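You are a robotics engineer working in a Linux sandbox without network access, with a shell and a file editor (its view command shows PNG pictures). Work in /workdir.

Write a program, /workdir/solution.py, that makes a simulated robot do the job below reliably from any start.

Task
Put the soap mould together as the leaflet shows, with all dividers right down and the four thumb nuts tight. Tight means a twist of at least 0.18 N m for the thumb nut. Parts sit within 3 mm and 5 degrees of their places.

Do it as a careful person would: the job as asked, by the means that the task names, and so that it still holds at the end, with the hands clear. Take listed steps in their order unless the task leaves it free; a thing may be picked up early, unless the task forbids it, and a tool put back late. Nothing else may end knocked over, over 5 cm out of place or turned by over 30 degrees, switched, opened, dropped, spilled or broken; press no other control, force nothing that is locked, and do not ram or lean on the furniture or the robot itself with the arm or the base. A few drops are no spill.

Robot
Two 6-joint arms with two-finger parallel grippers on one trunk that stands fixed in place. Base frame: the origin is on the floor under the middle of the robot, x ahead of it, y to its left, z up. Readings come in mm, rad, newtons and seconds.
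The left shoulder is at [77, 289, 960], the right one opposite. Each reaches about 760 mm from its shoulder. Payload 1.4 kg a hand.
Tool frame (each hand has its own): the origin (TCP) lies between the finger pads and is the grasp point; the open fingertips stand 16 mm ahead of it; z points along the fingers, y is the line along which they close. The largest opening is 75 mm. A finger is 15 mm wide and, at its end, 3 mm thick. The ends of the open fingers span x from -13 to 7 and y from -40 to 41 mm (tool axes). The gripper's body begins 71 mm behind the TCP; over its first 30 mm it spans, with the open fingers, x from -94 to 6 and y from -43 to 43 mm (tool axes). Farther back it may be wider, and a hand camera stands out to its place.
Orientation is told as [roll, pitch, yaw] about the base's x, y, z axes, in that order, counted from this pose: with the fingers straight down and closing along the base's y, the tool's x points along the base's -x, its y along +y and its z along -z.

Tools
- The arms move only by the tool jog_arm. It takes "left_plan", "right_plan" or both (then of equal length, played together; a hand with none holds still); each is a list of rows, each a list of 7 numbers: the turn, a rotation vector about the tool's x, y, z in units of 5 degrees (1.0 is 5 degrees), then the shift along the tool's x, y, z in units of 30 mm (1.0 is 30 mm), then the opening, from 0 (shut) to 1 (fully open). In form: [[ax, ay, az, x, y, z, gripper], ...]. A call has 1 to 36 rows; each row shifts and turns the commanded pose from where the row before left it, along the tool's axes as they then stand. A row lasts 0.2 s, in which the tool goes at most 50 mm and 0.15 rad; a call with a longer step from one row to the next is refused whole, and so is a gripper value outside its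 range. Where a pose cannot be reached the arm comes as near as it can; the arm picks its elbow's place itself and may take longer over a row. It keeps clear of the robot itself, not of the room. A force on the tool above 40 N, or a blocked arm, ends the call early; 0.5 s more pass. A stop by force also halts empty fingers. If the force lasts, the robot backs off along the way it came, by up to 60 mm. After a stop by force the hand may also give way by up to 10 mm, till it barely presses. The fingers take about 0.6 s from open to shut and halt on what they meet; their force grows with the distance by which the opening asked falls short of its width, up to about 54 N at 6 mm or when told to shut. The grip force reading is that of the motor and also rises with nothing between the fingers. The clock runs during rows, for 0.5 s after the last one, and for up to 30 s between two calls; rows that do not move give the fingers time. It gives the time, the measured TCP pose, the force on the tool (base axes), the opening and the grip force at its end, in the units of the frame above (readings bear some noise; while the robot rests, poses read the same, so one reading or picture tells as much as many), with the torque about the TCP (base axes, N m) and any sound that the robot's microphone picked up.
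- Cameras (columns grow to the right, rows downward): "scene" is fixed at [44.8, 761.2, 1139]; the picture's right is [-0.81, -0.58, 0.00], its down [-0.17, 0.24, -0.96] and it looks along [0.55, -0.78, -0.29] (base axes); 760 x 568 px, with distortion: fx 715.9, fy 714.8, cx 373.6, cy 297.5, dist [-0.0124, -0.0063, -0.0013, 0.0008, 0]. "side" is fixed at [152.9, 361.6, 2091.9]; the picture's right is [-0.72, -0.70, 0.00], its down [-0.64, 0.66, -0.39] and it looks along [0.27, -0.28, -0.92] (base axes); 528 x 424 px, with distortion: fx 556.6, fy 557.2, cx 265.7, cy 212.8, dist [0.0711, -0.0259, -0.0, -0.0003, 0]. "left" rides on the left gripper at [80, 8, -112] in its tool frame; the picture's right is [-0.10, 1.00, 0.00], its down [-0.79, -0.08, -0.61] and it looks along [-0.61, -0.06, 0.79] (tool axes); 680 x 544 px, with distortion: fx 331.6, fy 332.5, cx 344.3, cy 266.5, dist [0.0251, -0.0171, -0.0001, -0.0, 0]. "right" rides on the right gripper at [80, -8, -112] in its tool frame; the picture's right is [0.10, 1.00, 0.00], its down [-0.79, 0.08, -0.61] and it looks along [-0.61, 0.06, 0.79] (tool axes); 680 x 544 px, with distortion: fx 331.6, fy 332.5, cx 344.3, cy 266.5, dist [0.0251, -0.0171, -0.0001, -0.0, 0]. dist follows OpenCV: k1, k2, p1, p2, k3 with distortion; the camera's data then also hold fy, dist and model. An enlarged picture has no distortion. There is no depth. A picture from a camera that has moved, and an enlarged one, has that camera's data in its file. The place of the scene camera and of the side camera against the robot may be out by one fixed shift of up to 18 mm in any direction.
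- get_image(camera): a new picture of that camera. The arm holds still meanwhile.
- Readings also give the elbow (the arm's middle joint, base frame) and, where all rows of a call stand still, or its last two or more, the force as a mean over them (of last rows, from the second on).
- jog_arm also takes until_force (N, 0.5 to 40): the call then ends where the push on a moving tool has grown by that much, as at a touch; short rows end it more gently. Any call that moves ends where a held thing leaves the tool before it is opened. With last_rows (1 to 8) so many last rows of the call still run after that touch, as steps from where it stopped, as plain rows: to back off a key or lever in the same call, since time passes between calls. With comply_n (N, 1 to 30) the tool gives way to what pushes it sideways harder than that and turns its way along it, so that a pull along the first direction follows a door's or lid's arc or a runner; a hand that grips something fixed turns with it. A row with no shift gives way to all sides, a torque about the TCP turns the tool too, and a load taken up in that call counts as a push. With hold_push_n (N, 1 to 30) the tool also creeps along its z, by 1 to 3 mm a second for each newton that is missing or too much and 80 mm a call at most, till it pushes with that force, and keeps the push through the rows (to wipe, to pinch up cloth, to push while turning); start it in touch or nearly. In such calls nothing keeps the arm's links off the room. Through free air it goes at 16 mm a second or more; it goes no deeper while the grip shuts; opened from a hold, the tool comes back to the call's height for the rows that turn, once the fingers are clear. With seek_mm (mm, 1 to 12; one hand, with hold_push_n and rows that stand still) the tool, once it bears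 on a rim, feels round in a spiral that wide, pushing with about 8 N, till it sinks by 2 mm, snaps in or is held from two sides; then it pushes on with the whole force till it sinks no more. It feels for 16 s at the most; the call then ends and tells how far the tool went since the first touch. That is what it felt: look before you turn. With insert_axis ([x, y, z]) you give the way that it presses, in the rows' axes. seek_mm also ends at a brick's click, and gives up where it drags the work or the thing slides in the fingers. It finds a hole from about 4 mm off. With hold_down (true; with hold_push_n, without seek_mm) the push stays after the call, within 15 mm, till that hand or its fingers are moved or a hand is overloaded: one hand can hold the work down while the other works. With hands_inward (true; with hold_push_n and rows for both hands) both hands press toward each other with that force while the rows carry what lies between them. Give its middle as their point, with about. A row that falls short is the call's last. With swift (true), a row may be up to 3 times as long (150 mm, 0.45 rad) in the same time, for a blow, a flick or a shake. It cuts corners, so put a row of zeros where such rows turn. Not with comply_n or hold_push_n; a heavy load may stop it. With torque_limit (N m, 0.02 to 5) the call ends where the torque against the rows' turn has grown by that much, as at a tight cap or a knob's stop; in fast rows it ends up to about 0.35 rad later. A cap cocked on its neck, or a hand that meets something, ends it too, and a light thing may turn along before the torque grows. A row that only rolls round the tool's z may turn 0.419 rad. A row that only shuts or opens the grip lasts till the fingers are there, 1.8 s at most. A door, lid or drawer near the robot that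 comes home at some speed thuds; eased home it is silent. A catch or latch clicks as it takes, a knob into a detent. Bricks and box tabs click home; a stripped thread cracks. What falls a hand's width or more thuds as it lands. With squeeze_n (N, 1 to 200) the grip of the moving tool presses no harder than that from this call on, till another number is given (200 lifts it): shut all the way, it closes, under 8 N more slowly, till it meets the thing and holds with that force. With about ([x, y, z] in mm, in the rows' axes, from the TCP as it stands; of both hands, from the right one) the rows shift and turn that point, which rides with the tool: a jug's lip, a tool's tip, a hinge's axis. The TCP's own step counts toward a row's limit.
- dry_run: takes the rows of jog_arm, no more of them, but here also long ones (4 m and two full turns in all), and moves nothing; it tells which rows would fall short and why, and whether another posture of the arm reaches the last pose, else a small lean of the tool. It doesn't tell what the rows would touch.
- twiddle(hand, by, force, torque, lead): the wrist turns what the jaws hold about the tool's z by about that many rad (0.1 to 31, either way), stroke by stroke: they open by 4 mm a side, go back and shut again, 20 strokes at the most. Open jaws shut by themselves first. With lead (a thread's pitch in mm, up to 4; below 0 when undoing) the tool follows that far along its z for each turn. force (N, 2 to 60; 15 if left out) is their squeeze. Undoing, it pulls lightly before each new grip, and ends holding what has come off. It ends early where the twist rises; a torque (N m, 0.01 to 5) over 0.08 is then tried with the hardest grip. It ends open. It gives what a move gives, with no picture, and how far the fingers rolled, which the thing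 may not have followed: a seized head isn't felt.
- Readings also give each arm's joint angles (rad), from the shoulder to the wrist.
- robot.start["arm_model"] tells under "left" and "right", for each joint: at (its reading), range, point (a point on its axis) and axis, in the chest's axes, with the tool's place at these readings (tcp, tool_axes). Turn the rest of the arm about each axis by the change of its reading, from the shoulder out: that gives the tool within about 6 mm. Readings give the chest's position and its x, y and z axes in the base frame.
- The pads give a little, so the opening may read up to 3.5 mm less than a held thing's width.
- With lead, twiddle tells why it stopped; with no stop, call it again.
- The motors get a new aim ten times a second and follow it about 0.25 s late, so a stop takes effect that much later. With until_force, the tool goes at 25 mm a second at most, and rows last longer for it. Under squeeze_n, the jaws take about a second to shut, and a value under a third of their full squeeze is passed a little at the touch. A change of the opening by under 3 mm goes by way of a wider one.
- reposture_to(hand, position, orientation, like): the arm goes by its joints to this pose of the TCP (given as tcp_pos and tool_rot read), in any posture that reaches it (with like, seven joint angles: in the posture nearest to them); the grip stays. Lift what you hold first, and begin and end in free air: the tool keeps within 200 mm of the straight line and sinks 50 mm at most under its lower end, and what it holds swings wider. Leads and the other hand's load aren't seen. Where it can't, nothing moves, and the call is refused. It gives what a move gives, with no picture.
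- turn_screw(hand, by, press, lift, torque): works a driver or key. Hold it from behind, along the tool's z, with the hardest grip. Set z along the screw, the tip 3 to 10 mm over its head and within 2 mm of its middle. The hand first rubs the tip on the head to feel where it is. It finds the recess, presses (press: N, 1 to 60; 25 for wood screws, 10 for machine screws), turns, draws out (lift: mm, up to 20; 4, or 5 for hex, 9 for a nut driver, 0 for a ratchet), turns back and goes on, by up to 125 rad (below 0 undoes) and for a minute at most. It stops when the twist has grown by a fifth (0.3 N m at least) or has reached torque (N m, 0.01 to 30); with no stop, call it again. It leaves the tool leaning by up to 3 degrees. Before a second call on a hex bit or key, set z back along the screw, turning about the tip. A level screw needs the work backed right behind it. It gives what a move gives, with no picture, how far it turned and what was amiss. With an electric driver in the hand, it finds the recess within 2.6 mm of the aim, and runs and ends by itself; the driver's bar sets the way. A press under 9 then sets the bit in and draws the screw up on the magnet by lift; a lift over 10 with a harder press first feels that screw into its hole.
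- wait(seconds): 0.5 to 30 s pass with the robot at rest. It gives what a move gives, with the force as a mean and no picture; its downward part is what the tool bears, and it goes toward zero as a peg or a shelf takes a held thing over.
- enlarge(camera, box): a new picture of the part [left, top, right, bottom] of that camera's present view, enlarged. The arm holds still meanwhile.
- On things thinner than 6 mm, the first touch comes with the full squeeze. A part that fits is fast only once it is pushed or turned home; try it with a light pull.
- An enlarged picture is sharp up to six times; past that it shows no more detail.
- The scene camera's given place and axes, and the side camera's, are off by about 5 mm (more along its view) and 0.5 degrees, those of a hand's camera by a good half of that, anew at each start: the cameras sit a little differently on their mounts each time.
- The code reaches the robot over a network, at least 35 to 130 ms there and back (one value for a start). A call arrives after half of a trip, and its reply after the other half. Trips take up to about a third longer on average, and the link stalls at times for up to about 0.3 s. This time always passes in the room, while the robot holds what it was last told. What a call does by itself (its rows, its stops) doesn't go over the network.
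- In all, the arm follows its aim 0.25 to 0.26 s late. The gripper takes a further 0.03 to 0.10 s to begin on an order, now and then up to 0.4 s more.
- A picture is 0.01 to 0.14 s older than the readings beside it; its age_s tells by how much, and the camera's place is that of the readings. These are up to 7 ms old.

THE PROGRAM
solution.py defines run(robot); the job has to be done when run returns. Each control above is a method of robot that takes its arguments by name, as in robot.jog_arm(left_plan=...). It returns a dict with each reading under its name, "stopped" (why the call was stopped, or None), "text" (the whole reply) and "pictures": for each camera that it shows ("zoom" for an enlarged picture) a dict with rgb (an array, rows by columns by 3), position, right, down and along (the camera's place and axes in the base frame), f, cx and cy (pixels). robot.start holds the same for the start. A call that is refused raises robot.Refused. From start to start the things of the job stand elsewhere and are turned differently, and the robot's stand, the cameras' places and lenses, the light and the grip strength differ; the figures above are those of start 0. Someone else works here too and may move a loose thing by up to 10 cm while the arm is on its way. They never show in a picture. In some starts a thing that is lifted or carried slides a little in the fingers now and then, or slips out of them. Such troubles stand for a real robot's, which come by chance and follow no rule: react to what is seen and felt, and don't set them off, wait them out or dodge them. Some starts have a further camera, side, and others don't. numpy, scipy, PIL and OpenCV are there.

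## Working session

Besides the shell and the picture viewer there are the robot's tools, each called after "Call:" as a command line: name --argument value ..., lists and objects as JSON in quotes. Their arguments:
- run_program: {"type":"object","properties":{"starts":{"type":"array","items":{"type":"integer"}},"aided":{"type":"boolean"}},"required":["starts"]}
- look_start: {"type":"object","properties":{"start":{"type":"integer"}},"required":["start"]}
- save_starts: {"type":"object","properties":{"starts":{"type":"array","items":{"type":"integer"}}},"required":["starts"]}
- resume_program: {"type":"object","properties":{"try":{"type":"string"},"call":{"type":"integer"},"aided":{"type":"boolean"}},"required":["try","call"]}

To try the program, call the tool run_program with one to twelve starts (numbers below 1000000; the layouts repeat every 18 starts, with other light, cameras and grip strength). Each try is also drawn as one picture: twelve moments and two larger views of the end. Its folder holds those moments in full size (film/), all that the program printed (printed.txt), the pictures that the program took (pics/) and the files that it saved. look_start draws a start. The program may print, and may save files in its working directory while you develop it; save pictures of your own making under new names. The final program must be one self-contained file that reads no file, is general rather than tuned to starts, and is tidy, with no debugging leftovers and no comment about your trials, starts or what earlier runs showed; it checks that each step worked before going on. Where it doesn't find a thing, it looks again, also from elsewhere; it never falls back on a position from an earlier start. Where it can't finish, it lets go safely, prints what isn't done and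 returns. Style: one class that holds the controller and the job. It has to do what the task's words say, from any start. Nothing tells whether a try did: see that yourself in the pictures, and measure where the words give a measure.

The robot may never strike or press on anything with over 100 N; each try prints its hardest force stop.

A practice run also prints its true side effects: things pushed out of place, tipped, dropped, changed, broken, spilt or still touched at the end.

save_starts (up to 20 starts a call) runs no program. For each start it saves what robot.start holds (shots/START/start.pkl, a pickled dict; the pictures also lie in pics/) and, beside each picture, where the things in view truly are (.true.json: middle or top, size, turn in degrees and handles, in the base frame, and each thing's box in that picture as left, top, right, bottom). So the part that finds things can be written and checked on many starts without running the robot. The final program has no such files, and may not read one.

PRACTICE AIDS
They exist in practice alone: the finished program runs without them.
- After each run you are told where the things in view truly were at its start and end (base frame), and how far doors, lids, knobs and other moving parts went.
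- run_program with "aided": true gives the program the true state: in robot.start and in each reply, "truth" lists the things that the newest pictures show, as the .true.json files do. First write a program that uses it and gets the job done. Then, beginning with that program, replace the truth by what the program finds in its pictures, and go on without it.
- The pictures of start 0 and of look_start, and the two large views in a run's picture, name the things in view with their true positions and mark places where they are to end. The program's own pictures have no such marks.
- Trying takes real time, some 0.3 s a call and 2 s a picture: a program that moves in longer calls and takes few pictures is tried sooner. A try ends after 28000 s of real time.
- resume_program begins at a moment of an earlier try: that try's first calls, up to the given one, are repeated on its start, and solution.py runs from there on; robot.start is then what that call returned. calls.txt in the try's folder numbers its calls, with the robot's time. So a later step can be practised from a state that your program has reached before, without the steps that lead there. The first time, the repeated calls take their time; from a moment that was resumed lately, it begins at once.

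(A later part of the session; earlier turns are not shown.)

```bash
cd /workdir && cat src/30_vision.py src/40_finding.py
```

```text
    # ------------------------------------------------------------------------ seeing

    def photograph(self, arm, points=None):
        """A picture by the hand's camera, enlarged to the given points."""
        camera = arm.camera
        middle, half = camera.frame / 2, camera.frame / 2
        if points is not None:
            spots = pixels(camera, carry(inverse(self.pose(camera)), points))
            low, high = np.clip([spots.min(0) - 22, spots.max(0) + 22], 0, camera.frame)
            half = half * np.clip(((high - low) / camera.frame).max(), 0.25, 1)
            middle = np.clip((low + high) / 2, half, camera.frame - half)
        box = [int(round(edge)) for edge in (*(middle - half), *(middle + half))]
        picture = self.robot.enlarge(camera=arm.name, box=box)['pictures']['zoom']
        return self.new_view(arm, picture)

    def new_view(self, arm, picture):
        rgb = np.ascontiguousarray(picture['rgb'], np.uint8)
        view = Record(node=arm.camera, arm=arm, focal=picture['f'], tint=arm.tint, rgb=rgb,
                      centre=np.array([picture['cx'], picture['cy']]), chances=None, specks=None,
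                      smooth=cv2.GaussianBlur(rgb.astype(np.float32), (0, 0), 0.8))
        view.blocked = np.zeros(rgb.shape[:2], np.uint8)
        for each in self.arms:
            pieces = [carry(each.T, piece) for piece in self.hand_pieces(each.width, each is not arm)]
            if each is not arm:
                ball = corners((-38, -38, -38), (38, 38, 38))
                pieces += [np.vstack([ball + a, ball + b])
                           for a, b in zip(each.links[1:4], each.links[2:5])]
            self.paint(view.blocked, view, pieces)
        rim = 2 * int(view.focal / 90) + 1
        view.blocked = cv2.dilate(view.blocked, np.ones((rim, rim), np.uint8))
        return view

    @staticmethod
    def hand_pieces(width, whole=True):
        fingers = [(piece + width / 2 * Y) * [1, way, 1] for piece in FINGER for way in (1, -1)]
        return fingers + [PALM] + [MOTOR, CAMERA] * whole

    def paint(self, mask, view, pieces):
        """Marks where convex pieces lie in a view."""
        to_camera = inverse(self.pose(view.node))
        for piece in pieces:
            points = carry(to_camera, piece)
            if points[:, 2].min() > 10:
                cv2.fillConvexPoly(mask, cv2.convexHull(pixels(view, points).astype(np.int32)), 1)

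    def in_sight(self, view, points, solids):
        """The indices of the points that the view shows, and all points' pixels."""
        camera = self.pose(view.node)
        local = carry(inverse(camera), points)
        spots = pixels(view, local)
        limit = np.array(view.blocked.shape[::-1]) - 5
        shown = np.flatnonzero((local[:, 2] > 20) & np.all((spots > 4) & (spots < limit), 1))
        shown = shown[view.blocked[spots[shown, 1].astype(int), spots[shown, 0].astype(int)] == 0]
        if len(shown):
            shown = shown[~hidden(points[shown], camera[:3, 3], solids)]
        return shown, spots

    def solids(self, *more):
        parts = [part for part in self.parts if part.known or part in more]
        return [(self.pose(part), part.shape.boxes) for part in parts]

    def edges_in(self, view, part, solids):
        """The part's edge samples that the view should show."""
        shape, pose, camera = part.shape, self.pose(part), self.pose(view.node)
        points, outward, outline, crease = contour(shape, carry(inverse(pose), camera[:3, 3]))
        index = np.flatnonzero(outline | crease)
        index = index[self.in_sight(view, carry(pose, points[index]), solids)[0]]
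        if len(index) < 4:
            return None
        to_camera = inverse(camera) @ pose
        spots, ahead, outside = (pixels(view, carry(to_camera, points[index] + 0.1 * offset))
                                 for offset in (0, shape.along[index], outward[index]))
        tangents = unit(ahead - spots)
        normals = tangents[:, ::-1] * [1, -1]
        normals *= np.where(((outside - spots) * normals).sum(1) < 0, -1, 1)[:, None]
        bold = (outline | shape.mark)[index]
        underside = np.minimum(shape.first @ pose[2, :3], shape.second @ pose[2, :3])[index] < -0.7
        return Record(view=view, part=part, index=index, points=points[index], spots=spots, tangents=tangents,
                      normals=normals, colours=shape.colours[index], bold=bold,
                      trust=np.where(bold & ~underside, 1, 0.3), detail=shape.detail[index])

    def misfit(self, edges, lines):
        """How far (px) the samples lie from the given lines, and its slope against a twist."""
        camera = self.pose(edges.view.node)
        world = carry(self.pose(edges.part), edges.points)
        local = carry(inverse(camera), world)
        slope = np.c_[edges.normals, -(edges.normals * local[:, :2]).sum(1) / local[:, 2]]
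        slope = slope * (edges.view.focal / local[:, 2:]) @ camera[:3, :3].T
        miss = lines - (pixels(edges.view, local) * edges.normals).sum(1)
        return miss, np.c_[slope, np.cross(world - PIVOT, slope)]

    def doubt(self, edges):
        """How far (px) the filter expects the samples to be off."""
        rows = self.misfit(edges, 0)[1] @ (self.twist(edges.part) - self.twist(edges.view.node))
        return np.sqrt(np.percentile((rows @ self.cov * rows).sum(1), 75))

    @staticmethod
    def trace(edges, width):
        """Looks across each sample for the picture's likeliest edge within about width px."""
        span = int(2.3 * width) + 4
        across = np.arange(-span, span + 1)[None, :, None] * edges.normals[:, None]
        profile = sum(sample(edges.view.smooth, (edges.spots + way * edges.tangents)[:, None] + across)
                      for way in (-1.5, 0, 1.5)) / 3
        slope = (profile[:, 2:] - profile[:, :-2]) / 2
        steepness = np.sqrt(slope.mean(2) ** 2 + 6 * slope.var(2))
        strength = steepness[:, 1:-1] * 130 / (profile[:, 2:-2].mean(2) + 40)
        alike = likeness(colour_features(profile) - edges.view.tint, edges.colours[:, None], 2)
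        inside, outside = alike[:, :-4], alike[:, 4:]
        before, here, after = steepness[:, :-2], steepness[:, 1:-1], steepness[:, 2:]
        offsets = np.arange(-span + 2, span - 1)
        merit = np.sqrt(np.minimum(strength, 25)) * np.exp(-0.5 * (offsets / width) ** 2)
        merit *= (0.1 + inside * (1 - 0.7 * outside * edges.bold[:, None]))
        merit *= (here >= before) & (here > after) & (strength > 1.3)
        best = np.arange(len(merit)), merit.argmax(1)
        curve = np.minimum(before[best] - 2 * here[best] + after[best], -1e-6)
        edges.offsets = offsets[best[1]] + np.clip(0.5 * (before[best] - after[best]) / curve, -1, 1)
        edges.lines = (edges.spots * edges.normals).sum(1) + edges.offsets
        edges.strength = np.minimum(1, strength[best] / 7) * (merit[best] > 0)
        edges.alike = inside[best]
        edges.weights = edges.strength * edges.trust * np.minimum(1, 0.25 + 2 * edges.alike)
        edges.width = width

    def evidence(self, edges):
        """The normal equations of the samples for a twist, each edge being off a little as a whole."""
        miss, slope = self.misfit(edges, edges.lines)
        scale, rows = 0.55 * edges.width, np.c_[slope, miss]
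        weights = edges.weights / (1 + (miss / scale) ** 2) ** 2 / (TUNE.sample * scale) ** 2
        segments = edges.part.shape.segments[edges.index]
        blur = np.hypot(TUNE.px, TUNE.mm * np.linalg.norm(slope[:, :3], axis=1))
        shared = blur[:, None] * np.c_[segments[:, None] == np.unique(segments), TUNE.dilate * edges.bold]
        mixed = shared.T * weights @ rows
        return rows.T * weights @ rows - mixed.T @ np.linalg.solve(
            shared.T * weights @ shared + np.eye(len(mixed)), mixed)

    def fit(self, views, parts, narrowing=0.6):
        """Refines the whole estimate by the parts' edges in the views; returns those edges."""
        start, total = self.snapshot(), np.zeros(len(self.cov))
        pairs = [(view, part, None) for view in views for part in parts]
        while True:
            solids, found = self.solids(*parts), []
            for view, part, width in pairs:
                edges = self.edges_in(view, part, solids)
                if edges is not None:
                    width = width or np.clip(2 * self.doubt(edges) + TUNE.extra * view.focal / 300, 2.5, 24)
                    self.trace(edges, width)
                    edges.chain = self.twist(part) - self.twist(view.node)
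                    found.append(edges)
            for _ in range(2):
                information, pull = np.zeros_like(self.cov), np.zeros(len(total))
                for edges in found:
                    evidence = self.evidence(edges)
                    information += edges.chain.T @ evidence[:6, :6] @ edges.chain
                    pull += edges.chain.T @ evidence[:6, 6]
                spread = np.linalg.solve(np.eye(len(total)) + self.cov @ information, self.cov)
                total = spread @ (pull + information @ total)
                self.restore(start, total)
            if all(edges.width <= TUNE.final for edges in found):
                break
            pairs = [(edges.view, edges.part, max(TUNE.final, narrowing * edges.width)) for edges in found]
        self.cov = (spread + spread.T) / 2
        return found

    def marks(self, edges):
        """How well the picture confirms each sample, from 0 to 1."""
        miss = self.misfit(edges, edges.lines)[0] / (0.8 + edges.view.focal / 700)
        return (np.exp(-0.5 * miss ** 2) * np.minimum(1, 2.5 * edges.strength)
                * np.minimum(1, 0.3 + 4 * edges.alike))

    def agreement(self, found, part):
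        """The share of the part's edges that the pictures confirm, and their number of samples."""
        found = [edges for edges in found if edges.part is part]
        count = sum(edges.trust.sum() for edges in found)
        return float(sum(edges.trust @ self.marks(edges) for edges in found) / max(count, 1)), int(count)

    def weigh_flip(self, view, part):
        """Turns a part over if the pictures so far speak for its other side."""
        pose = part.T
        for part.T, sign in ((pose @ part.shape.flip, -1), (pose, 1)):
            edges = self.edges_in(view, part, self.solids())
            if edges is not None:
                self.trace(edges, 1.5)
                part.evidence += sign * (edges.trust * (self.marks(edges) - 0.45))[edges.detail].sum()
        if part.evidence < 0:
            self.attach(part, part.parent, part.shape.flip)
            part.evidence = -part.evidence
            self.note('flipped', part, part.evidence)

    def note_tint(self, view):
        """Takes the board's colour in the view as the reference for all other colours."""
        if self.board.known:
            grid = carry(self.pose(self.board), np.mgrid[-420:421:12, -130:131:12, 0:1].reshape(3, -1).T)
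        else:
            grid = np.mgrid[-80:61:8, -300:301:8, 0:1].reshape(3, -1).T - PLATE * Z
            grid = grid + self.pose(self.base)[:3, 3]
        shown, spots = self.in_sight(view, grid, self.solids())
        if len(shown) > 40:
            features = colour_features(sample(view.smooth, spots[None, shown]))[0]
            features = features[np.all(abs(features - view.tint) < (0.7, 0.15, 0.15), 1)]
            if len(features) > 0.4 * len(shown):
                view.tint = view.arm.tint = np.median(features, 0)
                view.chances = None

    def keep(self, view):
        """Gives a view its own place in the filter, so that it can be searched later."""
        view.node = self.new_node('view', view.node, frame(), np.zeros(6))
        self.attach(view.node, self.ground)
        return view

    def drop_views(self):
        kept = [node for node in self.nodes if node.name != 'view']
        self.nodes, self.cov = kept, self.cov[:kept[-1].at.stop, :kept[-1].at.stop]

    # ------------------------------------------------------------------------ finding

    def floor(self, points, below=None):
        """The height of the table, the board or the base under each point."""
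        points = np.atleast_2d(points)
        heights = np.full(len(points), TABLE)
        for part in (self.board, self.base):
            if part is below:
                break
            if part.known:
                pose = self.pose(part)
                local = (points[:, :2] - pose[:2, 3]) @ pose[:2, :2]
                heights[np.all(abs(local) < part.shape.size[:2] / 2, 1)] = pose[2, 3]
        return heights

    @staticmethod
    def chance(view, colour):
        """Each pixel's chance of showing a class of colour."""
        if view.chances is None:
            features = colour_features(view.smooth) - view.tint.astype(np.float32)
            alike = np.stack([likeness(features, k) ** 1.5 for k in range(CLASSES.index('steel'))])
            view.chances = (255 * alike / (alike.sum(0) + 0.01)).astype(np.uint8)
        return view.chances[CLASSES.index(colour)] / np.float32(255)

    def plan_of(self, views, images, height):
        """The mean of the views' images on a level plane, seen from above, without known parts."""
        total, seen = np.zeros((2, *PLAN_CELLS), np.float32)
        for view, image in zip(views, images):
            blocked = view.blocked.copy()
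            self.paint(blocked, view, [carry(self.pose(part), part.shape.corners)
                                       for part in self.kit
                                       if part.known and (self.base.known or part.parent is not self.base)])
            to_camera = inverse(self.pose(view.node))
            plane = np.c_[CELL * to_camera[:3, 1], CELL * to_camera[:3, 0],
                          carry(to_camera, [*PLAN_CORNER, height])]
            lens = np.array([[view.focal, 0, view.centre[0]], [0, view.focal, view.centre[1]], Z])
            free = (blocked == 0).astype(np.float32)
            warped = cv2.warpPerspective(np.dstack([image * free, free]), lens @ plane, PLAN_CELLS[::-1],
                                         flags=cv2.INTER_LINEAR | cv2.WARP_INVERSE_MAP)
            x, y = np.ogrid[:PLAN_CELLS[0], :PLAN_CELLS[1]]
            depth = plane[2, 0] * y + plane[2, 1] * x + plane[2, 2]
            weight = (depth > 30) * np.minimum(1, (300 / np.maximum(depth, 1)) ** 2)
            total += warped[..., 0] * weight
            seen += warped[..., 1] * weight
        return total / (seen + 0.05)

    def guess_base(self, view):
        """Where a view most likely shows a pale sheet in a frame of pine."""
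        features = colour_features(view.smooth) - view.tint.astype(np.float32)
        warmth = np.clip((features[..., 1] - features[..., 2] - 0.25) / 0.2, 0, 1)
        pine, pale = (self.plan_of([view], [tone * np.clip((features[..., 0] - least) / 0.4, 0, 1)],
                                   BOARD + PLATE) for tone, least in ((warmth, -0.6), (1 - warmth, 0)))

        def rate(angle):
            sheet, plate, around = (footprint(*size, angle, 76)
                                    for size in ((218, 107), (280, 200), (320, 240)))
            border = correlate(pine - pale, plate - sheet) - correlate(pine, around - plate)
            return np.minimum(border, 1.5 * correlate(pale - pine, sheet))

        _, x, y, angle = peaks(rate, np.radians(np.arange(0, 180, 5)), 1, (1, 1))[0]
        angle = heading(self.pose(self.base)) + wrapped(angle - heading(self.pose(self.base)), np.pi)
        return frame((x, y, BOARD + PLATE), turn(Z, angle))

    def find_base(self, view):
        """Anchors a view on the base, however far the wrist is off; tells whether that worked."""
        base, arm, before, tint, trials = self.base, view.arm, self.snapshot(), view.tint, []
        mould = [base] + [part for part in self.kit if part.parent is base]
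        for tilt in itertools.product((0,) if arm.anchored else (0, -0.06, 0.06), repeat=2):
            guess = np.zeros(len(self.cov))
            guess[arm.at][3:5] = tilt
            self.restore(before, guess)
            view.tint, known = tint, base.known
            pose = self.guess_base(view)
            if not known:
                self.put(base, self.ground, pose, [2, 2, 0.3, 0.001, 0.001, 0.02])
            self.impose(base, view.node, inverse(self.pose(view.node)) @ pose, [7, 7, 30, 0.2, 0.2, 0.05])
            base.known = True
            self.note_tint(view)
            share, count = self.agreement(self.fit([view], mould, 0.8), base)
            trials.append((share * min(1, count / (150 if len(mould) == 1 else 60)), self.snapshot(), view.tint))
            base.known = known
            if trials[-1][0] > 0.85:
                break
        share, after, found_tint = max(trials, key=lambda trial: trial[0])
        found = share > 0.72
        self.restore(after if found else before)
        view.tint = arm.tint = found_tint if found else tint
        base.known |= found
        return found

    def find_board(self, views):
        """Finds the board by its rim; that also tells the arms' errors far from the base."""
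        grey, pale = (self.plan_of(views, [self.chance(view, name) for view in views],
                                   BOARD) for name in ('board', 'table'))

        def rate(angle):
            inner, board, around = (footprint(860 + rim, 280 + rim, angle, 196) for rim in (-50, 0, 50))
            return correlate(grey - pale, board - inner) + correlate(pale - grey, around - board)

        _, x, y, angle = peaks(rate, np.radians(np.arange(-98, -81, 1.0)), 1, (1, 1))[0]
        before = self.snapshot()
        self.put(self.board, self.ground, frame((x, y, BOARD), turn(Z, angle)),
                 [6, 4, 0.3, 0.001, 0.001, 0.01])
        found = self.fit(views, [self.board, self.base])
        self.board.known = self.agreement(found, self.board)[0] > 0.5
        if not self.board.known:
            self.restore(before)

    def unexplained(self, view, colour):
        """Each pixel's chance of showing something of this colour other than the base."""
        if colour == 'black':  # shade is as dark as a nut, so go by the contrast with what is around
            if view.specks is None:
                features = colour_features(view.smooth) - view.tint.astype(np.float32)
                size = int(view.focal / 6)
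                depth = cv2.morphologyEx(features[..., 0].copy(), cv2.MORPH_BLACKHAT, np.ones((size, size)))
                warmth = features[..., 1] - features[..., 2]
                view.specks = np.clip((depth - 0.3) / 0.3, 0, 1) * np.clip((0.55 - warmth) / 0.15, 0, 1)
            return view.specks
        covered = np.zeros_like(view.blocked)
        if colour in ('pine', 'white'):
            self.paint(covered, view, [carry(self.pose(self.base), self.base.shape.corners)])
        return self.chance(view, colour) * (1 - np.float32(0.6) * covered)

    def guesses(self, kind, views):
        """Likely places of parts of a kind, best first, each with the poses that it may stand for."""
        shape, found = SHAPES[kind], []
        images = [self.unexplained(view, shape.colour) for view in views]
        cells = PLAN_CORNER + CELL * np.moveaxis(np.indices(PLAN_CELLS), 0, -1)
        board = self.pose(self.board)
        right, back = np.moveaxis((cells - board[:2, 3]) @ board[:2, :2], -1, 0)
        on_table = (right < WALL - 15) & (-160 < back) & (back < np.where(abs(right) < 225, 160, 290))
        for lying in (0, 1) if kind != 'nut' else (0,):
            length, width, height = shape.size[[0, 1 + lying, 2 - lying]]
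            low, high = (self.plan_of(views, images, BOARD - 3 + share * height)
                         for share in (0.4, 0.85))
            solid = np.sqrt(low * high)

            def rate(angle):
                body, near, around = (footprint(length + rim, width + more * rim, angle, int(length / 2 / CELL) + 22)
                                      for rim, more in ((-2, 0.5), (6, 3), (24, 1.5)))
                return on_table * (correlate(solid, body) - correlate(solid, np.maximum(around - near, 0)))

            angles = np.radians(np.arange(0, 180, 2.5 if kind != 'nut' else 180))
            for score, x, y, angle in peaks(rate, angles, 4, (length, width + 24)):
                found.append((score - 0.1 * lying, resting(kind, x, y, self.floor([x, y])[0], angle, lying)))
        return sorted(found, key=lambda guess: -guess[0])

    def merit(self, found, part):
        """How well the pictures bear a part out, by its edges and by its colour within and around."""
        inside, outside = [], []
        for edges in found:
            if edges.part is part:
                image = self.unexplained(edges.view, part.shape.colour)
                own = edges.bold & (edges.colours == CLASSES.index(part.shape.colour))
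                mask = np.zeros_like(edges.view.blocked)
                self.paint(mask, edges.view, [carry(self.pose(part), part.shape.corners)])
                spots = edges.spots[own] + 4 * edges.normals[own]
                if own.any():
                    beyond = sample(mask, spots[None])[0] == 0
                    outside += list(sample(image, spots[None])[0][beyond])
                    inside += list(sample(image, (edges.spots - 2.5 * edges.normals)[None, own])[0])
        share, count = self.agreement(found, part)
        return (share + np.mean(inside) - np.mean(outside or [0])) / 2 if count > 15 and inside else 0

    def restart(self, part, pose):
        """Lets a part's estimate begin anew from a rough pose."""
        spread = [3, 3, 3, 0.15, 0.15, 0.001] if part.name == 'nut' else [5, 3, 3, 0.12, 0.03, 0.025]
        self.put(part, self.ground, pose, spread)

    def trial(self, part, views, pose):
        """Fits the part from this pose without keeping anything; gives the merit and the pose."""
        before, parent = self.snapshot(), part.parent
        self.restart(part, pose)
        solids = self.solids(part)
        shown = [(self.edges_in(view, part, solids), view) for view in views]
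        shown = [(len(edges.spots) * np.ptp(edges.spots, axis=0).max(), view)
                 for edges, view in shown if edges is not None]
        found = self.fit([view for _, view in sorted(shown, key=lambda pair: -pair[0])[:3]], [part])
        merit, fitted, part.parent = self.merit(found, part), part.T, parent
        self.restore(before)
        return Record(merit=merit, pose=self.pose(self.ground) @ fitted)

    def find_part(self, part, views, thorough):
        """Searches the views for a part whose place isn't known."""
        trials = []
        for score, poses in self.guesses(part.name, views)[:4]:
            if score > 0.12 and all(trial.merit < 0.72 for trial in trials):
                trials += [self.trial(part, views, pose) for pose in poses[:2]]
                if thorough and all(trial.merit < 0.75 for trial in trials):
                    trials += [self.trial(part, views, pose) for pose in poses[2:]]
                self.note('trials', part, score, poses[0][:2, 3], np.array([trial.merit for trial in trials[-len(poses):]]))
        best = max(trials, key=lambda trial: trial.merit, default=None)
        if best and best.merit > 0.48:
            self.restart(part, best.pose)
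            part.known, part.evidence = True, 0
            part.doubted = part.name == 'nut' and best.merit < 0.75 and not thorough
            self.note('found', part, round(best.merit, 2))
            for view in views:
                self.fit([view], [part])
                self.weigh_flip(view, part)
```

```bash
cd /workdir && cat src/50_motion.py src/60_survey.py src/70_base.py
```

```text
    # ------------------------------------------------------------------------ moving

    def joints(self, arm, pose):
        """The joint readings at which the hand truly has this pose."""
        q = joints_for(arm.side, shifted(pose, -arm.errors[24:]))
        q = q - self.bend(arm, q, arm.slack) @ arm.errors
        if not np.all((q > LOWEST) & (q < HIGHEST)):
            raise Setback('a pose is out of the reach of the %s arm' % arm.name)
        return q

    def strain(self, arm, *tools):
        """How near poses, or arrays of them, bring the arm to its limits; infinite beyond."""
        q = joints_for(arm.side, shifted(np.array(tools), -arm.errors[24:])) - (arm.true_q - arm.q)
        margin = np.minimum(q - LOWEST, HIGHEST - q).min((0, -1))
        return np.where(margin > 0.07, 6 * np.maximum(0, 0.3 - margin), np.inf)

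    def send(self, aims, **options):
        """Plays joint aims, given for one arm or both, as rows; raises Setback at a stop."""
        rows, longest = {arm: [] for arm in aims}, np.array([44, 0.135]) * (3 if 'swift' in options else 1)
        for targets in zip(*aims.values()):
            steps = [step_between(chain(arm.side, arm.aim)[0], chain(arm.side, target)[0])
                     for arm, target in zip(aims, targets)]
            count = 1 + int((np.linalg.norm(np.reshape(steps, (-1, 2, 3)), axis=2) / longest).max())
            for arm, target in zip(aims, targets):
                poses = [chain(arm.side, q)[0] for q in np.linspace(arm.aim, target, count + 1)]
                for step in map(step_between, poses, poses[1:]):
                    rows[arm].append([*(np.degrees(step[3:]) / 5).tolist(), *(step[:3] / 30).tolist(),
                                      float(arm.opening / OPENING)])
                arm.aim = target
        for first in range(0, len(rows[arm]), 36):
            try:
                self.read(self.robot.jog_arm(**{arm.name + '_plan': rows[arm][first:first + 36]
                                                for arm in aims}, **options))
                trouble = self.reply['stopped']
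            except self.robot.Refused as refusal:
                trouble = str(refusal)
            if trouble:
                for arm in self.arms:
                    self.regain(arm)
                raise Setback('the arm was stopped: ' + trouble)

    @staticmethod
    def slack_aim(arm):
        """The aim at which the arm stays where it is and pushes nowhere."""
        return arm.q + arm.lag.mean(0) * friction_scale(arm.side, arm.q)

    def regain(self, arm):
        """Sets the arm's aim anew after a call that left it unknown."""
        aim = self.slack_aim(arm)
        pose = chain(arm.side, aim)[0]
        angles = Rotation.from_matrix(pose[:3, :3] @ DOWN).as_euler('xyz')
        with contextlib.suppress(self.robot.Refused):
            self.read(self.robot.reposture_to(hand=arm.name, position=pose[:3, 3].tolist(),
                                              orientation=angles.tolist()))
        arm.aim = aim

    def bias(self, arm, force=np.zeros(3), point=None):
        """What the aims must lead by to bear the load and to push with a force at a point."""
        pose, points, axes = chain(arm.side, arm.q)
        if arm.holding:
            point = carry(pose, arm.holding.T[:3, 3]) if point is None else point
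            force = force + WEIGHTS[arm.holding.name] * Z
        torques = jacobian(points, axes, pose[:3, 3] if point is None else point)[:3].T @ force
        return torques / STIFFNESS

    def lead(self, arm, path, force):
        """The aims that make the joints follow a path in spite of their friction."""
        anchor, arm.ways, aims = arm.q, np.zeros(6), []
        for q in path:
            moved = abs(q - anchor) > STEP
            arm.ways = np.where(moved, np.sign(q - anchor), arm.ways)
            anchor = np.where(moved, q, anchor)
            lag = np.select([arm.ways > 0, arm.ways < 0], arm.lag, arm.lag.mean(0))
            aims.append(q + lag * friction_scale(arm.side, q))
        return np.array(aims) + self.bias(arm, force)

    def follow(self, paths, learn=0.0, force=np.zeros(3), pause=False, **options):
        """Takes one arm or both along paths of joint readings; learns their lag in free air.

        With pause, the fingers first get the time to reach their opening.
        """
        starts, count = {arm: arm.q for arm in paths}, max(map(len, paths.values())) + 1
        self.send({arm: [*[arm.aim] * pause, *self.lead(arm, [*path, *[path[-1]] * (count - len(path))], force)]
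                   for arm, path in paths.items()}, **options)
        for arm, path in paths.items():
            self.note('follow', arm, path, starts[arm], learn)
            change = learn * np.clip(path[-1] - arm.q, -0.015, 0.015) * [arm.ways > 0, arm.ways < 0]
            arm.lag = np.clip(arm.lag + change, LAG - 0.016, LAG + 0.016)

    def descent(self, arm, goal, speed, last_speed):
        """The joint path down to a pose, in mm a row, that gets right above it early on."""
        drop = arm.T[2, 3] - goal[2, 3]
        count = int(2 * abs(drop) / (speed + last_speed)) + 3
        shares = np.cumsum(np.linspace(speed, last_speed, count))
        above = shifted(goal, drop * Z)
        return [self.joints(arm, shifted(between(arm.T, above, min(1, 3 * share)), -share * drop * Z))
                for share in shares / shares[-1]]

    def straight(self, arm, goal, speed):
        """The joint path for a straight way at a top speed in mm a row."""
        step = step_between(arm.T, goal)
        length = max(np.linalg.norm(step[:3]), 250 * np.linalg.norm(step[3:]))
        return [self.joints(arm, between(arm.T, goal, share)) for share in eased(1.5 * length / speed)]

    def line(self, arm, goal, speed=10, **options):
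        self.follow({arm: self.straight(arm, goal, speed)}, **options)

    def grip(self, arm, opening, squeeze=None):
        """Works the fingers while the arm rests slack where it is."""
        arm.opening, aim = opening, self.slack_aim(arm)
        for _ in range(5 if squeeze and squeeze < 8 else 1):  # a light squeeze shuts slowly
            width = arm.width
            self.send({arm: [aim] * 2}, **({'squeeze_n': squeeze} if squeeze else {}))
            if abs(width - arm.width) < 0.5:
                break

    def press(self, arm, depth):
        """Aims this much lower than before, without any correction sideways."""
        pose, points, axes = chain(arm.side, arm.aim)
        change = np.linalg.solve(jacobian(points, axes, pose[:3, 3]), np.r_[-depth * Z, 0, 0, 0])
        self.send({arm: arm.aim + np.outer([0.25, 0.5, 0.75, 1, 1], change)})

    # ------------------------------------------------------------------------ keeping clear

    def obstacles(self, arm, without=(), other_arm=True):
        """Points on everything that this arm has to keep clear of."""
        clouds = [carry(self.pose(part), part.shape.skin) for part in self.parts
                  if part.known and part is not arm.holding and part not in without]
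        if self.board.known:
            clouds.append(carry(self.pose(self.board), LEAFLET))
        if not other_arm:
            return np.vstack(clouds)
        other = self.other(arm)
        ball = 45 * unit(corners((-1, -1, -1), (1, 1, 1)))
        clouds += [carry(other.T, box_skin(piece.min(0) - 15, piece.max(0) + 15, 20))
                   for piece in self.hand_pieces(other.width)]
        clouds += [centre + ball for centre in np.linspace(other.links[2:4], other.links[3:5], 8).reshape(-1, 3)]
        return np.vstack(clouds)

    def clearance(self, pose, width, cloud, load=None):
        """The gap between a hand, with a load given as (shape, pose in the hand), and the room."""
        local = carry(inverse(pose), cloud)
        gaps, outline = [hand_gap(local, width)], np.vstack(self.hand_pieces(width))
        if load:
            gaps.append(box_distance(carry(inverse(load[1]), local), load[0].bounds[None]))
            outline = np.vstack([outline, carry(load[1], load[0].corners)])
        outline = carry(pose, outline)
        gaps.append((outline[:, 2] - self.floor(outline)).min() + 1.5)
        if self.board.known:
            gaps.append(WALL - carry(inverse(self.pose(self.board)), outline)[:, 0].max())
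        return min(gaps)

    def hand_at(self, arm, q):
        return shifted(chain(arm.side, q + arm.true_q - arm.q)[0], arm.errors[24:])

    def route(self, arm, goal):
        """A joint path to these readings, raised as far as it takes to pass over everything."""
        cloud, width, routes = self.obstacles(arm), max(arm.width, arm.opening), []
        load = arm.holding and (arm.holding.shape, arm.holding.T)
        least = [self.clearance(self.hand_at(arm, q), width, cloud, load) - 2 for q in (arm.q, goal)]
        for detour in DETOURS:
            stops = np.clip([arm.q, *(detour + [arm.q, goal]), goal], LOWEST + 0.02, HIGHEST - 0.02)
            marks = np.cumsum(np.r_[0, 1e-3 + np.linalg.norm(np.diff(stops, axis=0) * LEVERS, axis=1)])
            worst = 99
            for share in np.arange(10, marks[-1], 18):
                pose = self.hand_at(arm, np.array([np.interp(share, marks, column) for column in stops.T]))
                needed = min(18, least[0] + share / 6, least[1] + (marks[-1] - share) / 6)
                worst = min(worst, self.clearance(pose, width, cloud, load) - needed)
                if worst < -6:
                    break
            shares = eased(1.5 * marks[-1] / 42 + 1) * marks[-1]
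            routes.append((worst, np.array([np.interp(shares, marks, column) for column in stops.T]).T))
            if max(route[0] for route in routes) > (0 if len(routes) < 16 else -6):
                return max(routes, key=lambda route: route[0])[1]
        raise Setback('there is no free way for the %s arm' % arm.name)

    def travel(self, arm, pose):
        self.travel_both({arm: self.joints(arm, pose)})

    def travel_both(self, goals):
        """Takes the arms to joint readings, both at once unless one has to make way first."""
        while goals:
            paths = {}
            for arm, goal in goals.items():
                with contextlib.suppress(Setback):
                    paths[arm] = self.route(arm, goal)
            if not paths:
                raise Setback('there is no free way for the %s arm' % arm.name)
            self.follow(paths)
            for arm in paths:
                if abs(goals.pop(arm) - arm.q).max() > 0.06:
                    self.regain(arm)
                    self.follow({arm: self.route(arm, paths[arm][-1])})

    def other(self, arm):
        return self.left if arm is self.right else self.right
    # ------------------------------------------------------------------------ looking

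    def look(self, arm, points=None, parts=None):
        """Takes a picture and refines the estimate by it."""
        view = self.photograph(arm, points)
        self.interpret([view], parts)
        return view

    def interpret(self, views, parts=None):
        """Fits the parts to views of one moment; notes in each how well it bears each part out."""
        for view in views:
            self.note_tint(view)
        parts, before = [part for part in parts or self.parts if part.known], self.snapshot()

        def attempt(fitted, shaken=(), slid=None, slide=None):
            self.restore(before)
            for node in shaken:
                self.shake(node)
            if slid:
                slid.T = stepped(slid.T, slide)
                self.loosen(slid, [1.5, 0, 1.5, 0, 0.03, 0])
            found = self.fit(views, fitted)
            seen = {part: self.agreement(found, part) for part in fitted}
            each = [{part: self.agreement([edges for edges in found if edges.view is view], part)
                     for part in fitted} for view in views]
            return Record(total=sum(share * count for share, count in seen.values()), seen=seen,
                          each=each, state=self.snapshot(), how=(shaken, slid, slide))

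        def better(old, new, doubtful):
            margin = 0.06 * min(old.seen[part][1] for part in doubtful) + 0.01 * old.total
            return new if new.total > old.total + margin else old

        best = attempt(parts)
        poor = [part for part, (share, count) in best.seen.items() if share < 0.72 and count > 20]
        if poor:
            loose = [part for part in poor if not part.done and part.parent not in self.arms]
            best = better(best, attempt(parts, [*loose, self.ground, *[view.arm for view in views]]), poor)
        for index, view in enumerate(views):
            held = self.other(view.arm).holding
            if held in parts and best.each[index][held][0] < 0.72:
                slides = [np.r_[x, 0, z, 0, tilt, 0] for x, z, tilt in SLIDES]
                best = better(best, max((attempt(parts, best.how[0], held, slide) for slide in slides),
                                        key=lambda each: each.total), [held])
        self.restore(best.state)
        sound = [part for part, (share, count) in best.seen.items() if share > 0.45 or count < 12]
        if len(sound) < len(parts):
            attempt(sound, *best.how)
        for part, (share, count) in best.seen.items():
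            part.doubted = share < 0.35 and count > 40 or part.doubted and (share < 0.8 or count < 20)
            if part in self.kit and part.parent is self.ground and share > 0.6 and abs(part.evidence) < 40:
                self.weigh_flip(views[0], part)
        for view, view.seen in zip(views, best.each):
            self.note('look', view.arm, view, best.how)

    def shake(self, node):
        """Allows for a larger error than usual."""
        if node in self.arms:
            self.loosen(node, np.r_[np.zeros(18), 3 * WOBBLE, np.zeros(3)])
        else:
            self.loosen(node, [4, 4, 3, 0.04, 0.04, 0.03] if node in self.kit else [4, 4, 0, 0, 0, 0.015])

    def survey(self, outlooks, thorough=False):
        """Looks over the table with both hands and searches for all that isn't known."""
        views = []
        for index in outlooks:
            for arm in self.arms:
                arm.opening = 0
            self.travel_both({arm: OUTLOOKS[index] for arm in self.arms})
            for arm in self.arms:
                if arm.anchored and self.base.known:
                    views.append(self.keep(self.look(arm)))
                else:
                    view = self.photograph(arm)
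                    arm.anchored |= self.find_base(view)
                    views += [self.keep(view)] if arm.anchored else []
            if len(views) > 3 and self.base.known and not self.board.known:
                self.find_board(views)
                for view in views:
                    self.note_tint(view)
        for part in sorted(self.kit, key=lambda part: SEARCH_ORDER.index(part.name)):
            if not part.known and self.board.known:
                self.find_part(part, views, thorough)
        self.drop_views()
        return views

    def park(self, *arms):
        arms = [arm for arm in arms if abs(arm.q - PARKED).max() > 0.1]
        if arms:
            self.travel_both({arm: PARKED for arm in arms})

    # ------------------------------------------------------------------------ drawing the base near

    def base_astray(self):
        """Whether the bare base stands too far off, or too askew, for both arms to work on it."""
        aside, back, _ = self.relative(self.base, self.board)[:3, 3]
        askew = wrapped(heading(self.relative(self.base, self.board)), np.pi)
        return not any(part.done for part in self.kit) and self.drawings < 3 and (
            abs(aside) > 45 or abs(back + self.base_inset()) > 15 or abs(askew) > 0.12)

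    def base_inset(self):
        """How far from the board's middle toward the robot the base should stand."""
        return np.clip(self.pose(self.board)[0, 3] - 400, 20, 75)

    def base_ways(self):
        """Ways to slide the base to where both arms reach it, as lists of its poses, best first."""
        board, start, ways = self.pose(self.board), self.pose(self.base), []
        cloud = np.vstack([carry(self.pose(part), part.shape.skin) for part in self.parts
                           if part.known and part is not self.base and not part.done]
                          + [carry(board, LEAFLET)])
        cloud = cloud[cloud[:, 2] < BOARD + 40]
        outline = np.array([[(-140, -100, -99), (140, 100, 99)]])
        for aside, half in itertools.product(range(-30, 31, 10), (0, np.pi)):
            goal = board @ frame((aside, -self.base_inset(), PLATE), turn(Z, half))
            swing = wrapped(heading(goal) - heading(start))
            if abs(swing) < 2:
                count = 1.5 * max(np.linalg.norm(goal[:3, 3] - start[:3, 3]), 146 * abs(swing)) / 12
                poses = [frame(start[:3, 3] + share * (goal[:3, 3] - start[:3, 3]),
                               turn(Z, share * swing) @ start[:3, :3]) for share in eased(count)]
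                gaps = [min(15, box_distance(carry(inverse(pose), cloud), outline)) for pose in poses]
                ways.append((abs(goal[1, 3]) / 5 + abs(swing) - min(gaps) - gaps[-1], poses))
        return [poses for _, poses in sorted(ways, key=lambda way: way[0])]

    def stud_way(self, arm, stud, poses, cloud):
        """The hand's poses that hold a stud while the base takes the given poses, or None."""
        tips = [carry(pose, [*stud, STUD_TOP - 10]) for pose in [self.pose(self.base), *poses]]
        outward = tips[0] - arm.links[0]
        for lean in np.radians((0, 10, 20, 30, 40)):
            rotation = turn(Z, np.arctan2(outward[1], outward[0])) @ turn(Y, -lean) @ DOWN
            tools = [frame(tip - 6 * rotation[:, 2], rotation) for tip in tips]
            above = tools[0] @ frame(-45 * Z)
            if (self.strain(arm, above, *tools) < 1.2
                    and all(self.clearance(tool, 20, cloud) > 5 for tool in tools[::4])):
                return Record(cost=lean, tools=tools, above=above, stud=stud)
        return None

    def draw_base(self):
        """Slides the base near and square, with each hand on one of its studs."""
        self.drawings += 1
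        clouds = {arm: self.obstacles(arm, [self.base], False) for arm in self.arms}
        for poses in self.base_ways():
            ways = [[self.stud_way(arm, stud, poses, clouds[arm]) for stud in STUDS] for arm in self.arms]
            pairs = [(left, right) for left, right in itertools.product(*ways) if left and right
                     and min(a[1, 3] - b[1, 3] for a, b in zip(left.tools, right.tools)) > 150]
            if pairs:
                break
        else:
            raise Setback('the base cannot be reached')
        pair = dict(zip(self.arms, min(pairs, key=lambda pair: pair[0].cost + pair[1].cost)))
        on_base = {arm: inverse(self.pose(self.base)) @ way.tools[0] for arm, way in pair.items()}
        for arm in self.arms:
            arm.opening = 26
            self.travel(arm, pair[arm].above)
            if self.look(arm).seen[self.base][0] < 0.5:
                self.base.known = False
                raise Setback('the base is not where it was')
        for arm in self.arms:
            self.line(arm, self.pose(self.base) @ on_base[arm])
            arm.opening = 0
        self.send({arm: [arm.aim] * 2 for arm in self.arms}, squeeze_n=18)
        self.note('studs', self.left.width, self.right.width)
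        held = all(2 < arm.width < 8 for arm in self.arms)
        if held:
            studs = {arm: inverse(arm.T) @ self.pose(self.base) @ [*pair[arm].stud, 0, 1] for arm in self.arms}
            paths = {arm: [self.joints(arm, tool) for tool in pair[arm].tools[1:]] for arm in self.arms}
            self.follow(paths)
            self.send({arm: np.linspace(arm.aim, arm.aim + np.clip(paths[arm][-1] - arm.q, -0.06, 0.06), 4)
                       for arm in self.arms})
            left, right = (arm.T[:3, :3] @ studs[arm][:3] + arm.T[:3, 3] for arm in self.arms)
            seen, modelled = left - right, pair[self.left].stud - pair[self.right].stud
            rotation = turn(Z, np.arctan2(seen[1], seen[0]) - np.arctan2(modelled[1], modelled[0]))
            centre = (left + right) / 2 - rotation[:, :2] @ (pair[self.left].stud + pair[self.right].stud) / 2
            self.put(self.base, self.ground, frame([*centre[:2], self.pose(self.base)[2, 3]], rotation),
                     [4, 4, 0.3, 0.001, 0.001, 0.03])
        for arm in self.arms:
            arm.opening = 26
        self.send({arm: [self.slack_aim(arm)] * 2 for arm in self.arms})
        self.follow({arm: self.straight(arm, arm.T @ frame(-40 * Z), 20) for arm in self.arms})
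        for arm in self.arms:
            self.look(arm)
```

```bash
cd /workdir && cat src/80_planning.py src/85_handling.py
```

```text
    # ------------------------------------------------------------------------ planning

    def opening_for(self, tool, width, cloud):
        """The opening with which the hand can come to this pose and leave it, or None."""
        for gap in (9, 6, 4):
            if all(self.clearance(tool @ frame(-back * Z), width + 2 * gap, cloud) > 2
                   for back in (0, 20, 45)):
                return min(width + 2 * gap, OPENING)
        return None

    def reach(self, arm, tools, rise):
        """The cost of coming down to tool poses from a height and of backing off from them."""
        costs = self.strain(arm, tools, tools @ frame(-45 * Z), shifted(tools, rise * Z))
        return np.where(tools[..., 2, 2] < -0.5, costs, np.inf)

    def placing_costs(self, arm, part, place, tools):
        """For each hold, the cost of fitting the part in its place and the symmetry it takes."""
        if part.name == 'nut':
            return self.screwing_costs(arm, place, tools)
        goals = self.pose(self.base) @ place @ np.array(SYMMETRIES[part.name])
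        costs = 1.5 * self.reach(arm, goals[:, None] @ tools, STAGES[part.name][0].lifts.mean() + 20)
        return costs.min(0), goals[costs.argmin(0)]

    def endings(self, part, place):
        """For each arm, the cost of each hold for fitting the part; infinite where it can't."""
        holds, endings = HOLDS[part.name], {}
        for arm in self.arms:
            cloud = self.obstacles(arm, [part], False)
            costs, goals = self.placing_costs(arm, part, place, holds.tools)
            endings[arm] = np.full(len(costs), np.inf)
            for index in cheapest(costs + holds.costs, 200):
                if self.clearance(goals[index] @ holds.tools[index], holds.widths[index] + 12, cloud) > 2:
                    endings[arm][index] = costs[index] + holds.costs[index]
        return endings

    def takes(self, arm, part, onward, count):
        """The best ways to pick the part up, given what each hold costs afterwards."""
        holds, cloud, found = HOLDS[part.name], self.obstacles(arm, [part], False), []
        tools = self.pose(part) @ holds.rolled
        costs = self.reach(arm, tools, 36) + 4 * abs(holds.rolls) + onward[:, None]
        costs += self.racked(part) * (holds.rolls != 0)
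        for index, roll in cheapest(costs, 400):
            if all(take.index != index for take in found):
                width = holds.widths[index] + 14 * abs(holds.rolls[roll])
                opening = self.opening_for(tools[index, roll], width, cloud)
                if opening:
                    found.append(Record(arm=arm, part=part, index=index, cost=costs[index, roll],
                                        on_part=holds.rolled[index, roll], roll=holds.rolls[roll],
                                        hold=holds.tools[index], width=holds.widths[index],
                                        opening=opening, direct=False, origin=self.pose(part)))
            if len(found) == count:
                break
        return found

    def spots(self, part):
        """Free and level poses on the board or the bare base where the part can wait upright."""
        cloud, size, poses = self.obstacles(self.left, [part], False), part.shape.size, []
        centres = carry(self.pose(self.board), np.mgrid[-330:331:30, -120:61:30, 0:1].reshape(3, -1).T)
        if all(other.name == 'end' for other in self.kit if other.done):
            on_base = carry(self.pose(self.base), np.mgrid[-70:71:35, -40:41:40, 0:1].reshape(3, -1).T)
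            centres = np.vstack([centres, on_base])
        feet, around = (corners(-reach, reach)[::2] for reach in (0.35 * size + 5, 0.5 * size + 12))
        for centre in centres:
            near = cloud[np.linalg.norm(cloud - centre, axis=1) < size[0] / 2 + 60]
            for angle in np.radians(np.arange(0, 360, 30)):
                pose = self.pose(self.base) @ frame(rotation=turn(Z, angle))
                pose[:3, 3] = centre + size[2] / 2 * Z
                if (np.all(abs(self.floor(carry(pose, feet)) - centre[2]) < 2)
                        and np.all(self.floor(carry(pose, around)) < centre[2] + 2)
                        and box_distance(carry(inverse(pose), near), part.shape.bounds[None]) > 14):
                    poses.append(pose)
        return np.array(poses).reshape(-1, 4, 4)

    def stopover(self, take, spots, endings):
        """The best spot to leave the part for a better hold, as (cost, pose, opening), or None."""
        holds, cloud = HOLDS[take.part.name], self.obstacles(take.arm, [take.part], False)
        if take.part.name != 'nut':
            spots = (spots[:, None] @ np.array(SYMMETRIES[take.part.name])).reshape(-1, 4, 4)
        seconds = [(arm, index) for arm in self.arms for index in cheapest(endings[arm], 24)]
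        costs = np.array([endings[arm][index] + self.reach(arm, spots @ holds.tools[index], 30)
                          for arm, index in seconds]).reshape(len(seconds), len(spots))
        costs = costs + self.reach(take.arm, spots @ take.hold, 30)
        for second, spot in cheapest(costs, 60):
            index = seconds[second][1]
            opening = self.opening_for(spots[spot] @ take.hold, take.width, cloud)
            if opening and self.opening_for(spots[spot] @ holds.tools[index], holds.widths[index], cloud):
                return costs[second, spot], spots[spot], opening
        return None

    def meeting(self, take, endings):
        """The best way to pass the part to the other hand, as (cost, pose, its take), or None."""
        holds, giver, taker = HOLDS[take.part.name], take.arm, self.other(take.arm)
        later = np.where(holds.tools[:, 2, 2] < -0.6, REGRIP + 1 + holds.costs, np.inf)
        onward, poses, options = np.minimum(endings[taker], later), MEETINGS @ inverse(take.hold), []
        offers = self.strain(giver, MEETINGS, MEETINGS @ frame(-45 * Z)) + 1 + MEETINGS[:, 2, 2]
        poses, offers = poses[offers < np.inf], offers[offers < np.inf]
        fingers = carry(take.hold, hand_skin(take.width + 6))
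        for index in cheapest(onward, 300):
            tool, width = holds.tools[index], holds.widths[index]
            if all(hand_gap(carry(inverse(tool @ frame(-back * Z)), fingers), width + 16) > room
                   for back, room in ((0, 4), (25, 8), (50, 8))):
                costs = offers + self.strain(taker, poses @ tool, poses @ tool @ frame(-50 * Z))
                for spot in cheapest(costs, 8):
                    if self.arms_apart({giver: poses[spot] @ take.hold, taker: poses[spot] @ tool}):
                        options.append((costs[spot] + onward[index], poses[spot], Record(
                            arm=taker, part=take.part, hold=tool, width=width, opening=width + 16,
                            direct=endings[taker][index] <= later[index], origin=None)))
                        break
            if len(options) == 6:
                break
        return min(options, key=lambda option: option[0], default=None)

    def arms_apart(self, tools):
        """Whether the arms keep to their sides, and clear of all below, with the hands at these poses."""
        links = [chain(arm.side, joints_for(arm.side, tool))[1][2:5] for arm, tool in tools.items()]
        gap = np.linalg.norm(links[0][:, None] - links[1], axis=2).min()
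        sides = sum(arm.side * points[2, 1] for arm, points in zip(tools, links))
        return gap > 170 and sides > 100 and min(points[:, 2].min() for points in links) > BOARD + 140

    def plan(self, parts, place):
        """The best way to pick up one of the parts: for its place, a stop on the way or a handover."""
        endings, holds = self.endings(parts[0], place), HOLDS[parts[0].name]
        options = [take for part in parts for arm in self.arms
                   for take in self.takes(arm, part, endings[arm], 1)]
        for take in options:
            take.direct = True
        for part in parts:
            if min([take.cost for take in options], default=np.inf) > REGRIP:
                spots = self.spots(part)
                for take in [take for arm in self.arms
                             for take in self.takes(arm, part, REGRIP + holds.costs / 2, 5)]:
                    stop = self.stopover(take, spots, endings)
                    take.cost += stop[0] if stop else np.inf
                    options.append(take)
        if all(take.cost == np.inf for take in options):
            for take in [take for part in parts for arm in self.arms
                         for take in self.takes(arm, part, REGRIP + holds.costs / 3, 10)]:
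                meeting = self.meeting(take, endings)
                take.cost += meeting[0] if meeting else np.inf
                options.append(take)
        best = min(options, key=lambda take: take.cost, default=None)
        return best if best and best.cost < np.inf else None

    # ------------------------------------------------------------------------ picking up and putting down

    def confirm(self, arm, part):
        """Looks whether a part still lies as it did; if not, it is searched for in the same picture."""
        pose, nut = self.pose(part), part.name == 'nut'
        self.loosen(part, [2, 2, 1, 0.05, 0.05, 0] if nut else [0.7, 0.7, 0.2, 0.01, 0.003, 0.01])
        view = self.look(arm, pose[:3, 3] + corners((-45, -45, 0), (45, 45, 0)) if nut else None)
        share, count = self.reconsider(part, view) if nut else view.seen[part]
        if share < 0.55 or count < 10:
            part.known = False
            self.find_part(part, [self.look(arm)], True)
            raise Setback('the %s is not where it was' % part.name)
        part.doubted = False
        if self.pose(part)[:3, 2] @ pose[:3, 2] < 0.9:
            raise Setback('the %s lies otherwise than it seemed to' % part.name)

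    def reconsider(self, nut, view):
        """Tries every way in which a nut may rest on a close view; gives how well the best agrees."""
        pose = self.pose(nut)
        floor = self.floor(pose[:3, 3])[0]
        trials = [self.trial(nut, [view], each) for each in [pose, *resting('nut', *pose[:2, 3], floor)]]
        self.note('reconsider', np.array([trial.merit for trial in trials]), np.array([np.degrees(np.arccos(trial.pose[2, 2])) for trial in trials]).astype(int))
        best = max(trials, key=lambda trial: trial.merit)
        if best.merit < trials[0].merit + 0.03 or best.pose[:3, 2] @ trials[0].pose[:3, 2] > 0.97:
            best = trials[0]
        self.restart(nut, best.pose)
        if best.pose[2, 2] > 0.99 and abs(best.pose[2, 3] - floor - 8.5) < 4:
            level = frame([*best.pose[:2, 3], floor + 8.5], turn(Z, heading(best.pose)))
            self.impose(nut, None, level, [9, 9, 0.4, 0.01, 0.01, 1])
        nut.evidence = 99
        return self.agreement(self.fit([view], [nut]), nut)

    def in_hand(self, arm, pose, slide, swivel):
        """Sets the held part's pose, which the pads fix but for a slide and a turn between them."""
        part, closing = arm.holding, np.eye(3)[abs(pose[1, :3]).argmax()]
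        spread = np.r_[np.where(closing, 0.5, slide), np.where(closing, swivel, 0.02)]
        if part.name == 'nut':
            spread = np.r_[[min(slide, 1.5)] * 3, swivel, swivel, 0.001]
        self.put(part, arm, arm.T @ pose, spread)

    def check_hold(self, arm):
        if abs(arm.width - arm.take.width) > (3 if arm.take.width < 8 else 4.5):
            raise Setback('the %s has slipped' % arm.holding.name)

    def racked(self, part):
        pegs = carry(inverse(self.pose(part)) @ self.pose(self.board), [(x, y, 10) for x, y in PEGS])
        return self.pose(part)[2, 2] ** 2 > 0.9 and box_distance(pegs, part.shape.bounds[None]) < 9

    def unrack(self, arm, pose):
        """Frees a bar held askew, which would jam if lifted: raises one end, then draws it out."""
        part, cloud, start = arm.holding, self.obstacles(arm, [self.board]), arm.T
        length, _, height = part.shape.size
        ways = []
        for along in (pose[:3, 0], -pose[:3, 0]):
            heel = frame(pose[:3, 3] - length / 2 * along - height / 2 * Z)
            tilted = heel @ frame(rotation=turn(np.cross(along, Z), 0.19)) @ inverse(heel) @ start
            drawn = shifted(tilted, 62 * along)
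            gap = self.clearance(drawn, arm.width, cloud, (part.shape, inverse(start) @ shifted(pose, 8 * Z)))
            ways.append((self.strain(arm, tilted, drawn, shifted(drawn, 30 * Z)) - min(gap, 5), tilted, drawn))
        _, tilted, drawn = min(ways, key=lambda way: way[0])
        self.line(arm, tilted, 6)
        self.line(arm, drawn, 8)

    def grasp(self, take, goal, squeeze=200, askew=0.0):
        """Goes in from a hover, shuts the fingers and tells whether they met the part."""
        arm = take.arm
        self.line(arm, goal, 8, learn=0.6)
        self.grip(arm, 0, squeeze)
        self.note('gripped', arm.width, step_between(goal, arm.T))
        if not max(-4.5, 2 - take.width) < arm.width - take.width < 3 + 20 * askew:
            self.withdraw(arm, take.opening)
            return False
        arm.holding, arm.take = take.part, take
        self.in_hand(arm, shifted(inverse(take.hold), step_between(arm.T, goal)[:3] * [1, 0, 1]), 2.5, 0.05)
        return True

    def pick(self, take):
        arm, part = take.arm, take.part
        self.park(self.other(arm))
        arm.opening = take.opening
        self.travel(arm, self.pose(part) @ take.on_part @ frame(-45 * Z))
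        self.confirm(arm, part)
        pose, jammed = self.pose(part), take.roll and self.racked(part)
        if not self.grasp(take, pose @ take.on_part, 5 if jammed else 200, abs(take.roll)):
            part.known = False
            raise Setback('the hand missed the %s' % part.name)
        rise, part.place, part.done = 36 if part.place is None else 66, None, False
        if jammed:
            self.unrack(arm, pose)
        self.rise(arm, rise)
        if jammed:
            self.grip(arm, 0, 200)
        self.loosen(self.ground, [1, 1, 0, 0, 0, 0.002])
        self.check_hold(arm)

    def rise(self, arm, height):
        """Lifts the hand, drawing it in as far as the arm's reach asks for."""
        inward = unit((arm.links[0] - arm.T[:3, 3]) * [1, 1, 0])
        goals = [shifted(arm.T, height * (Z + share * inward)) for share in (0, 0.3, 0.7, 1.5)]
        self.line(arm, next((goal for goal in goals if self.strain(arm, goal) < np.inf), goals[0]), 12)

    def withdraw(self, arm, opening):
        arm.holding = None
        self.grip(arm, min(opening, OPENING))
        self.line(arm, arm.T @ frame(-45 * Z), 14)

    def set_down(self, arm, spot, opening):
        part = arm.holding
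        self.travel(arm, shifted(spot, 28 * Z) @ inverse(part.T))
        self.check_hold(arm)
        self.line(arm, shifted(spot, -2 * Z) @ inverse(part.T), 7)
        pose = frame([*self.pose(part)[:2, 3], spot[2, 3]], spot[:3, :3])
        self.put(part, self.ground, pose, [4, 2, 0.5, 0.01, 0.01, 0.03])
        self.withdraw(arm, opening)
        self.confirm(arm, part)

    def hand_over(self, giver, pose, take):
        """Offers the held part at a pose in the air, where the other hand takes it."""
        part, taker = giver.holding, take.arm
        self.travel(giver, pose @ inverse(part.T))
        taker.opening = take.opening
        self.travel(taker, self.pose(part) @ take.hold @ frame(-50 * Z))
        self.check_hold(giver)
        self.in_hand(giver, part.T, 4, 0.07)
        share, count = self.look(taker, parts=[part]).seen[part]
        self.look(giver, parts=[part])
        self.save('offer')
        if share < 0.45 or count < 8 or not self.grasp(take, self.pose(part) @ take.hold):
            raise Setback('the %s could not be handed over' % part.name)
        self.withdraw(giver, giver.width + 12)
        self.park(giver)
        self.check_hold(taker)
```

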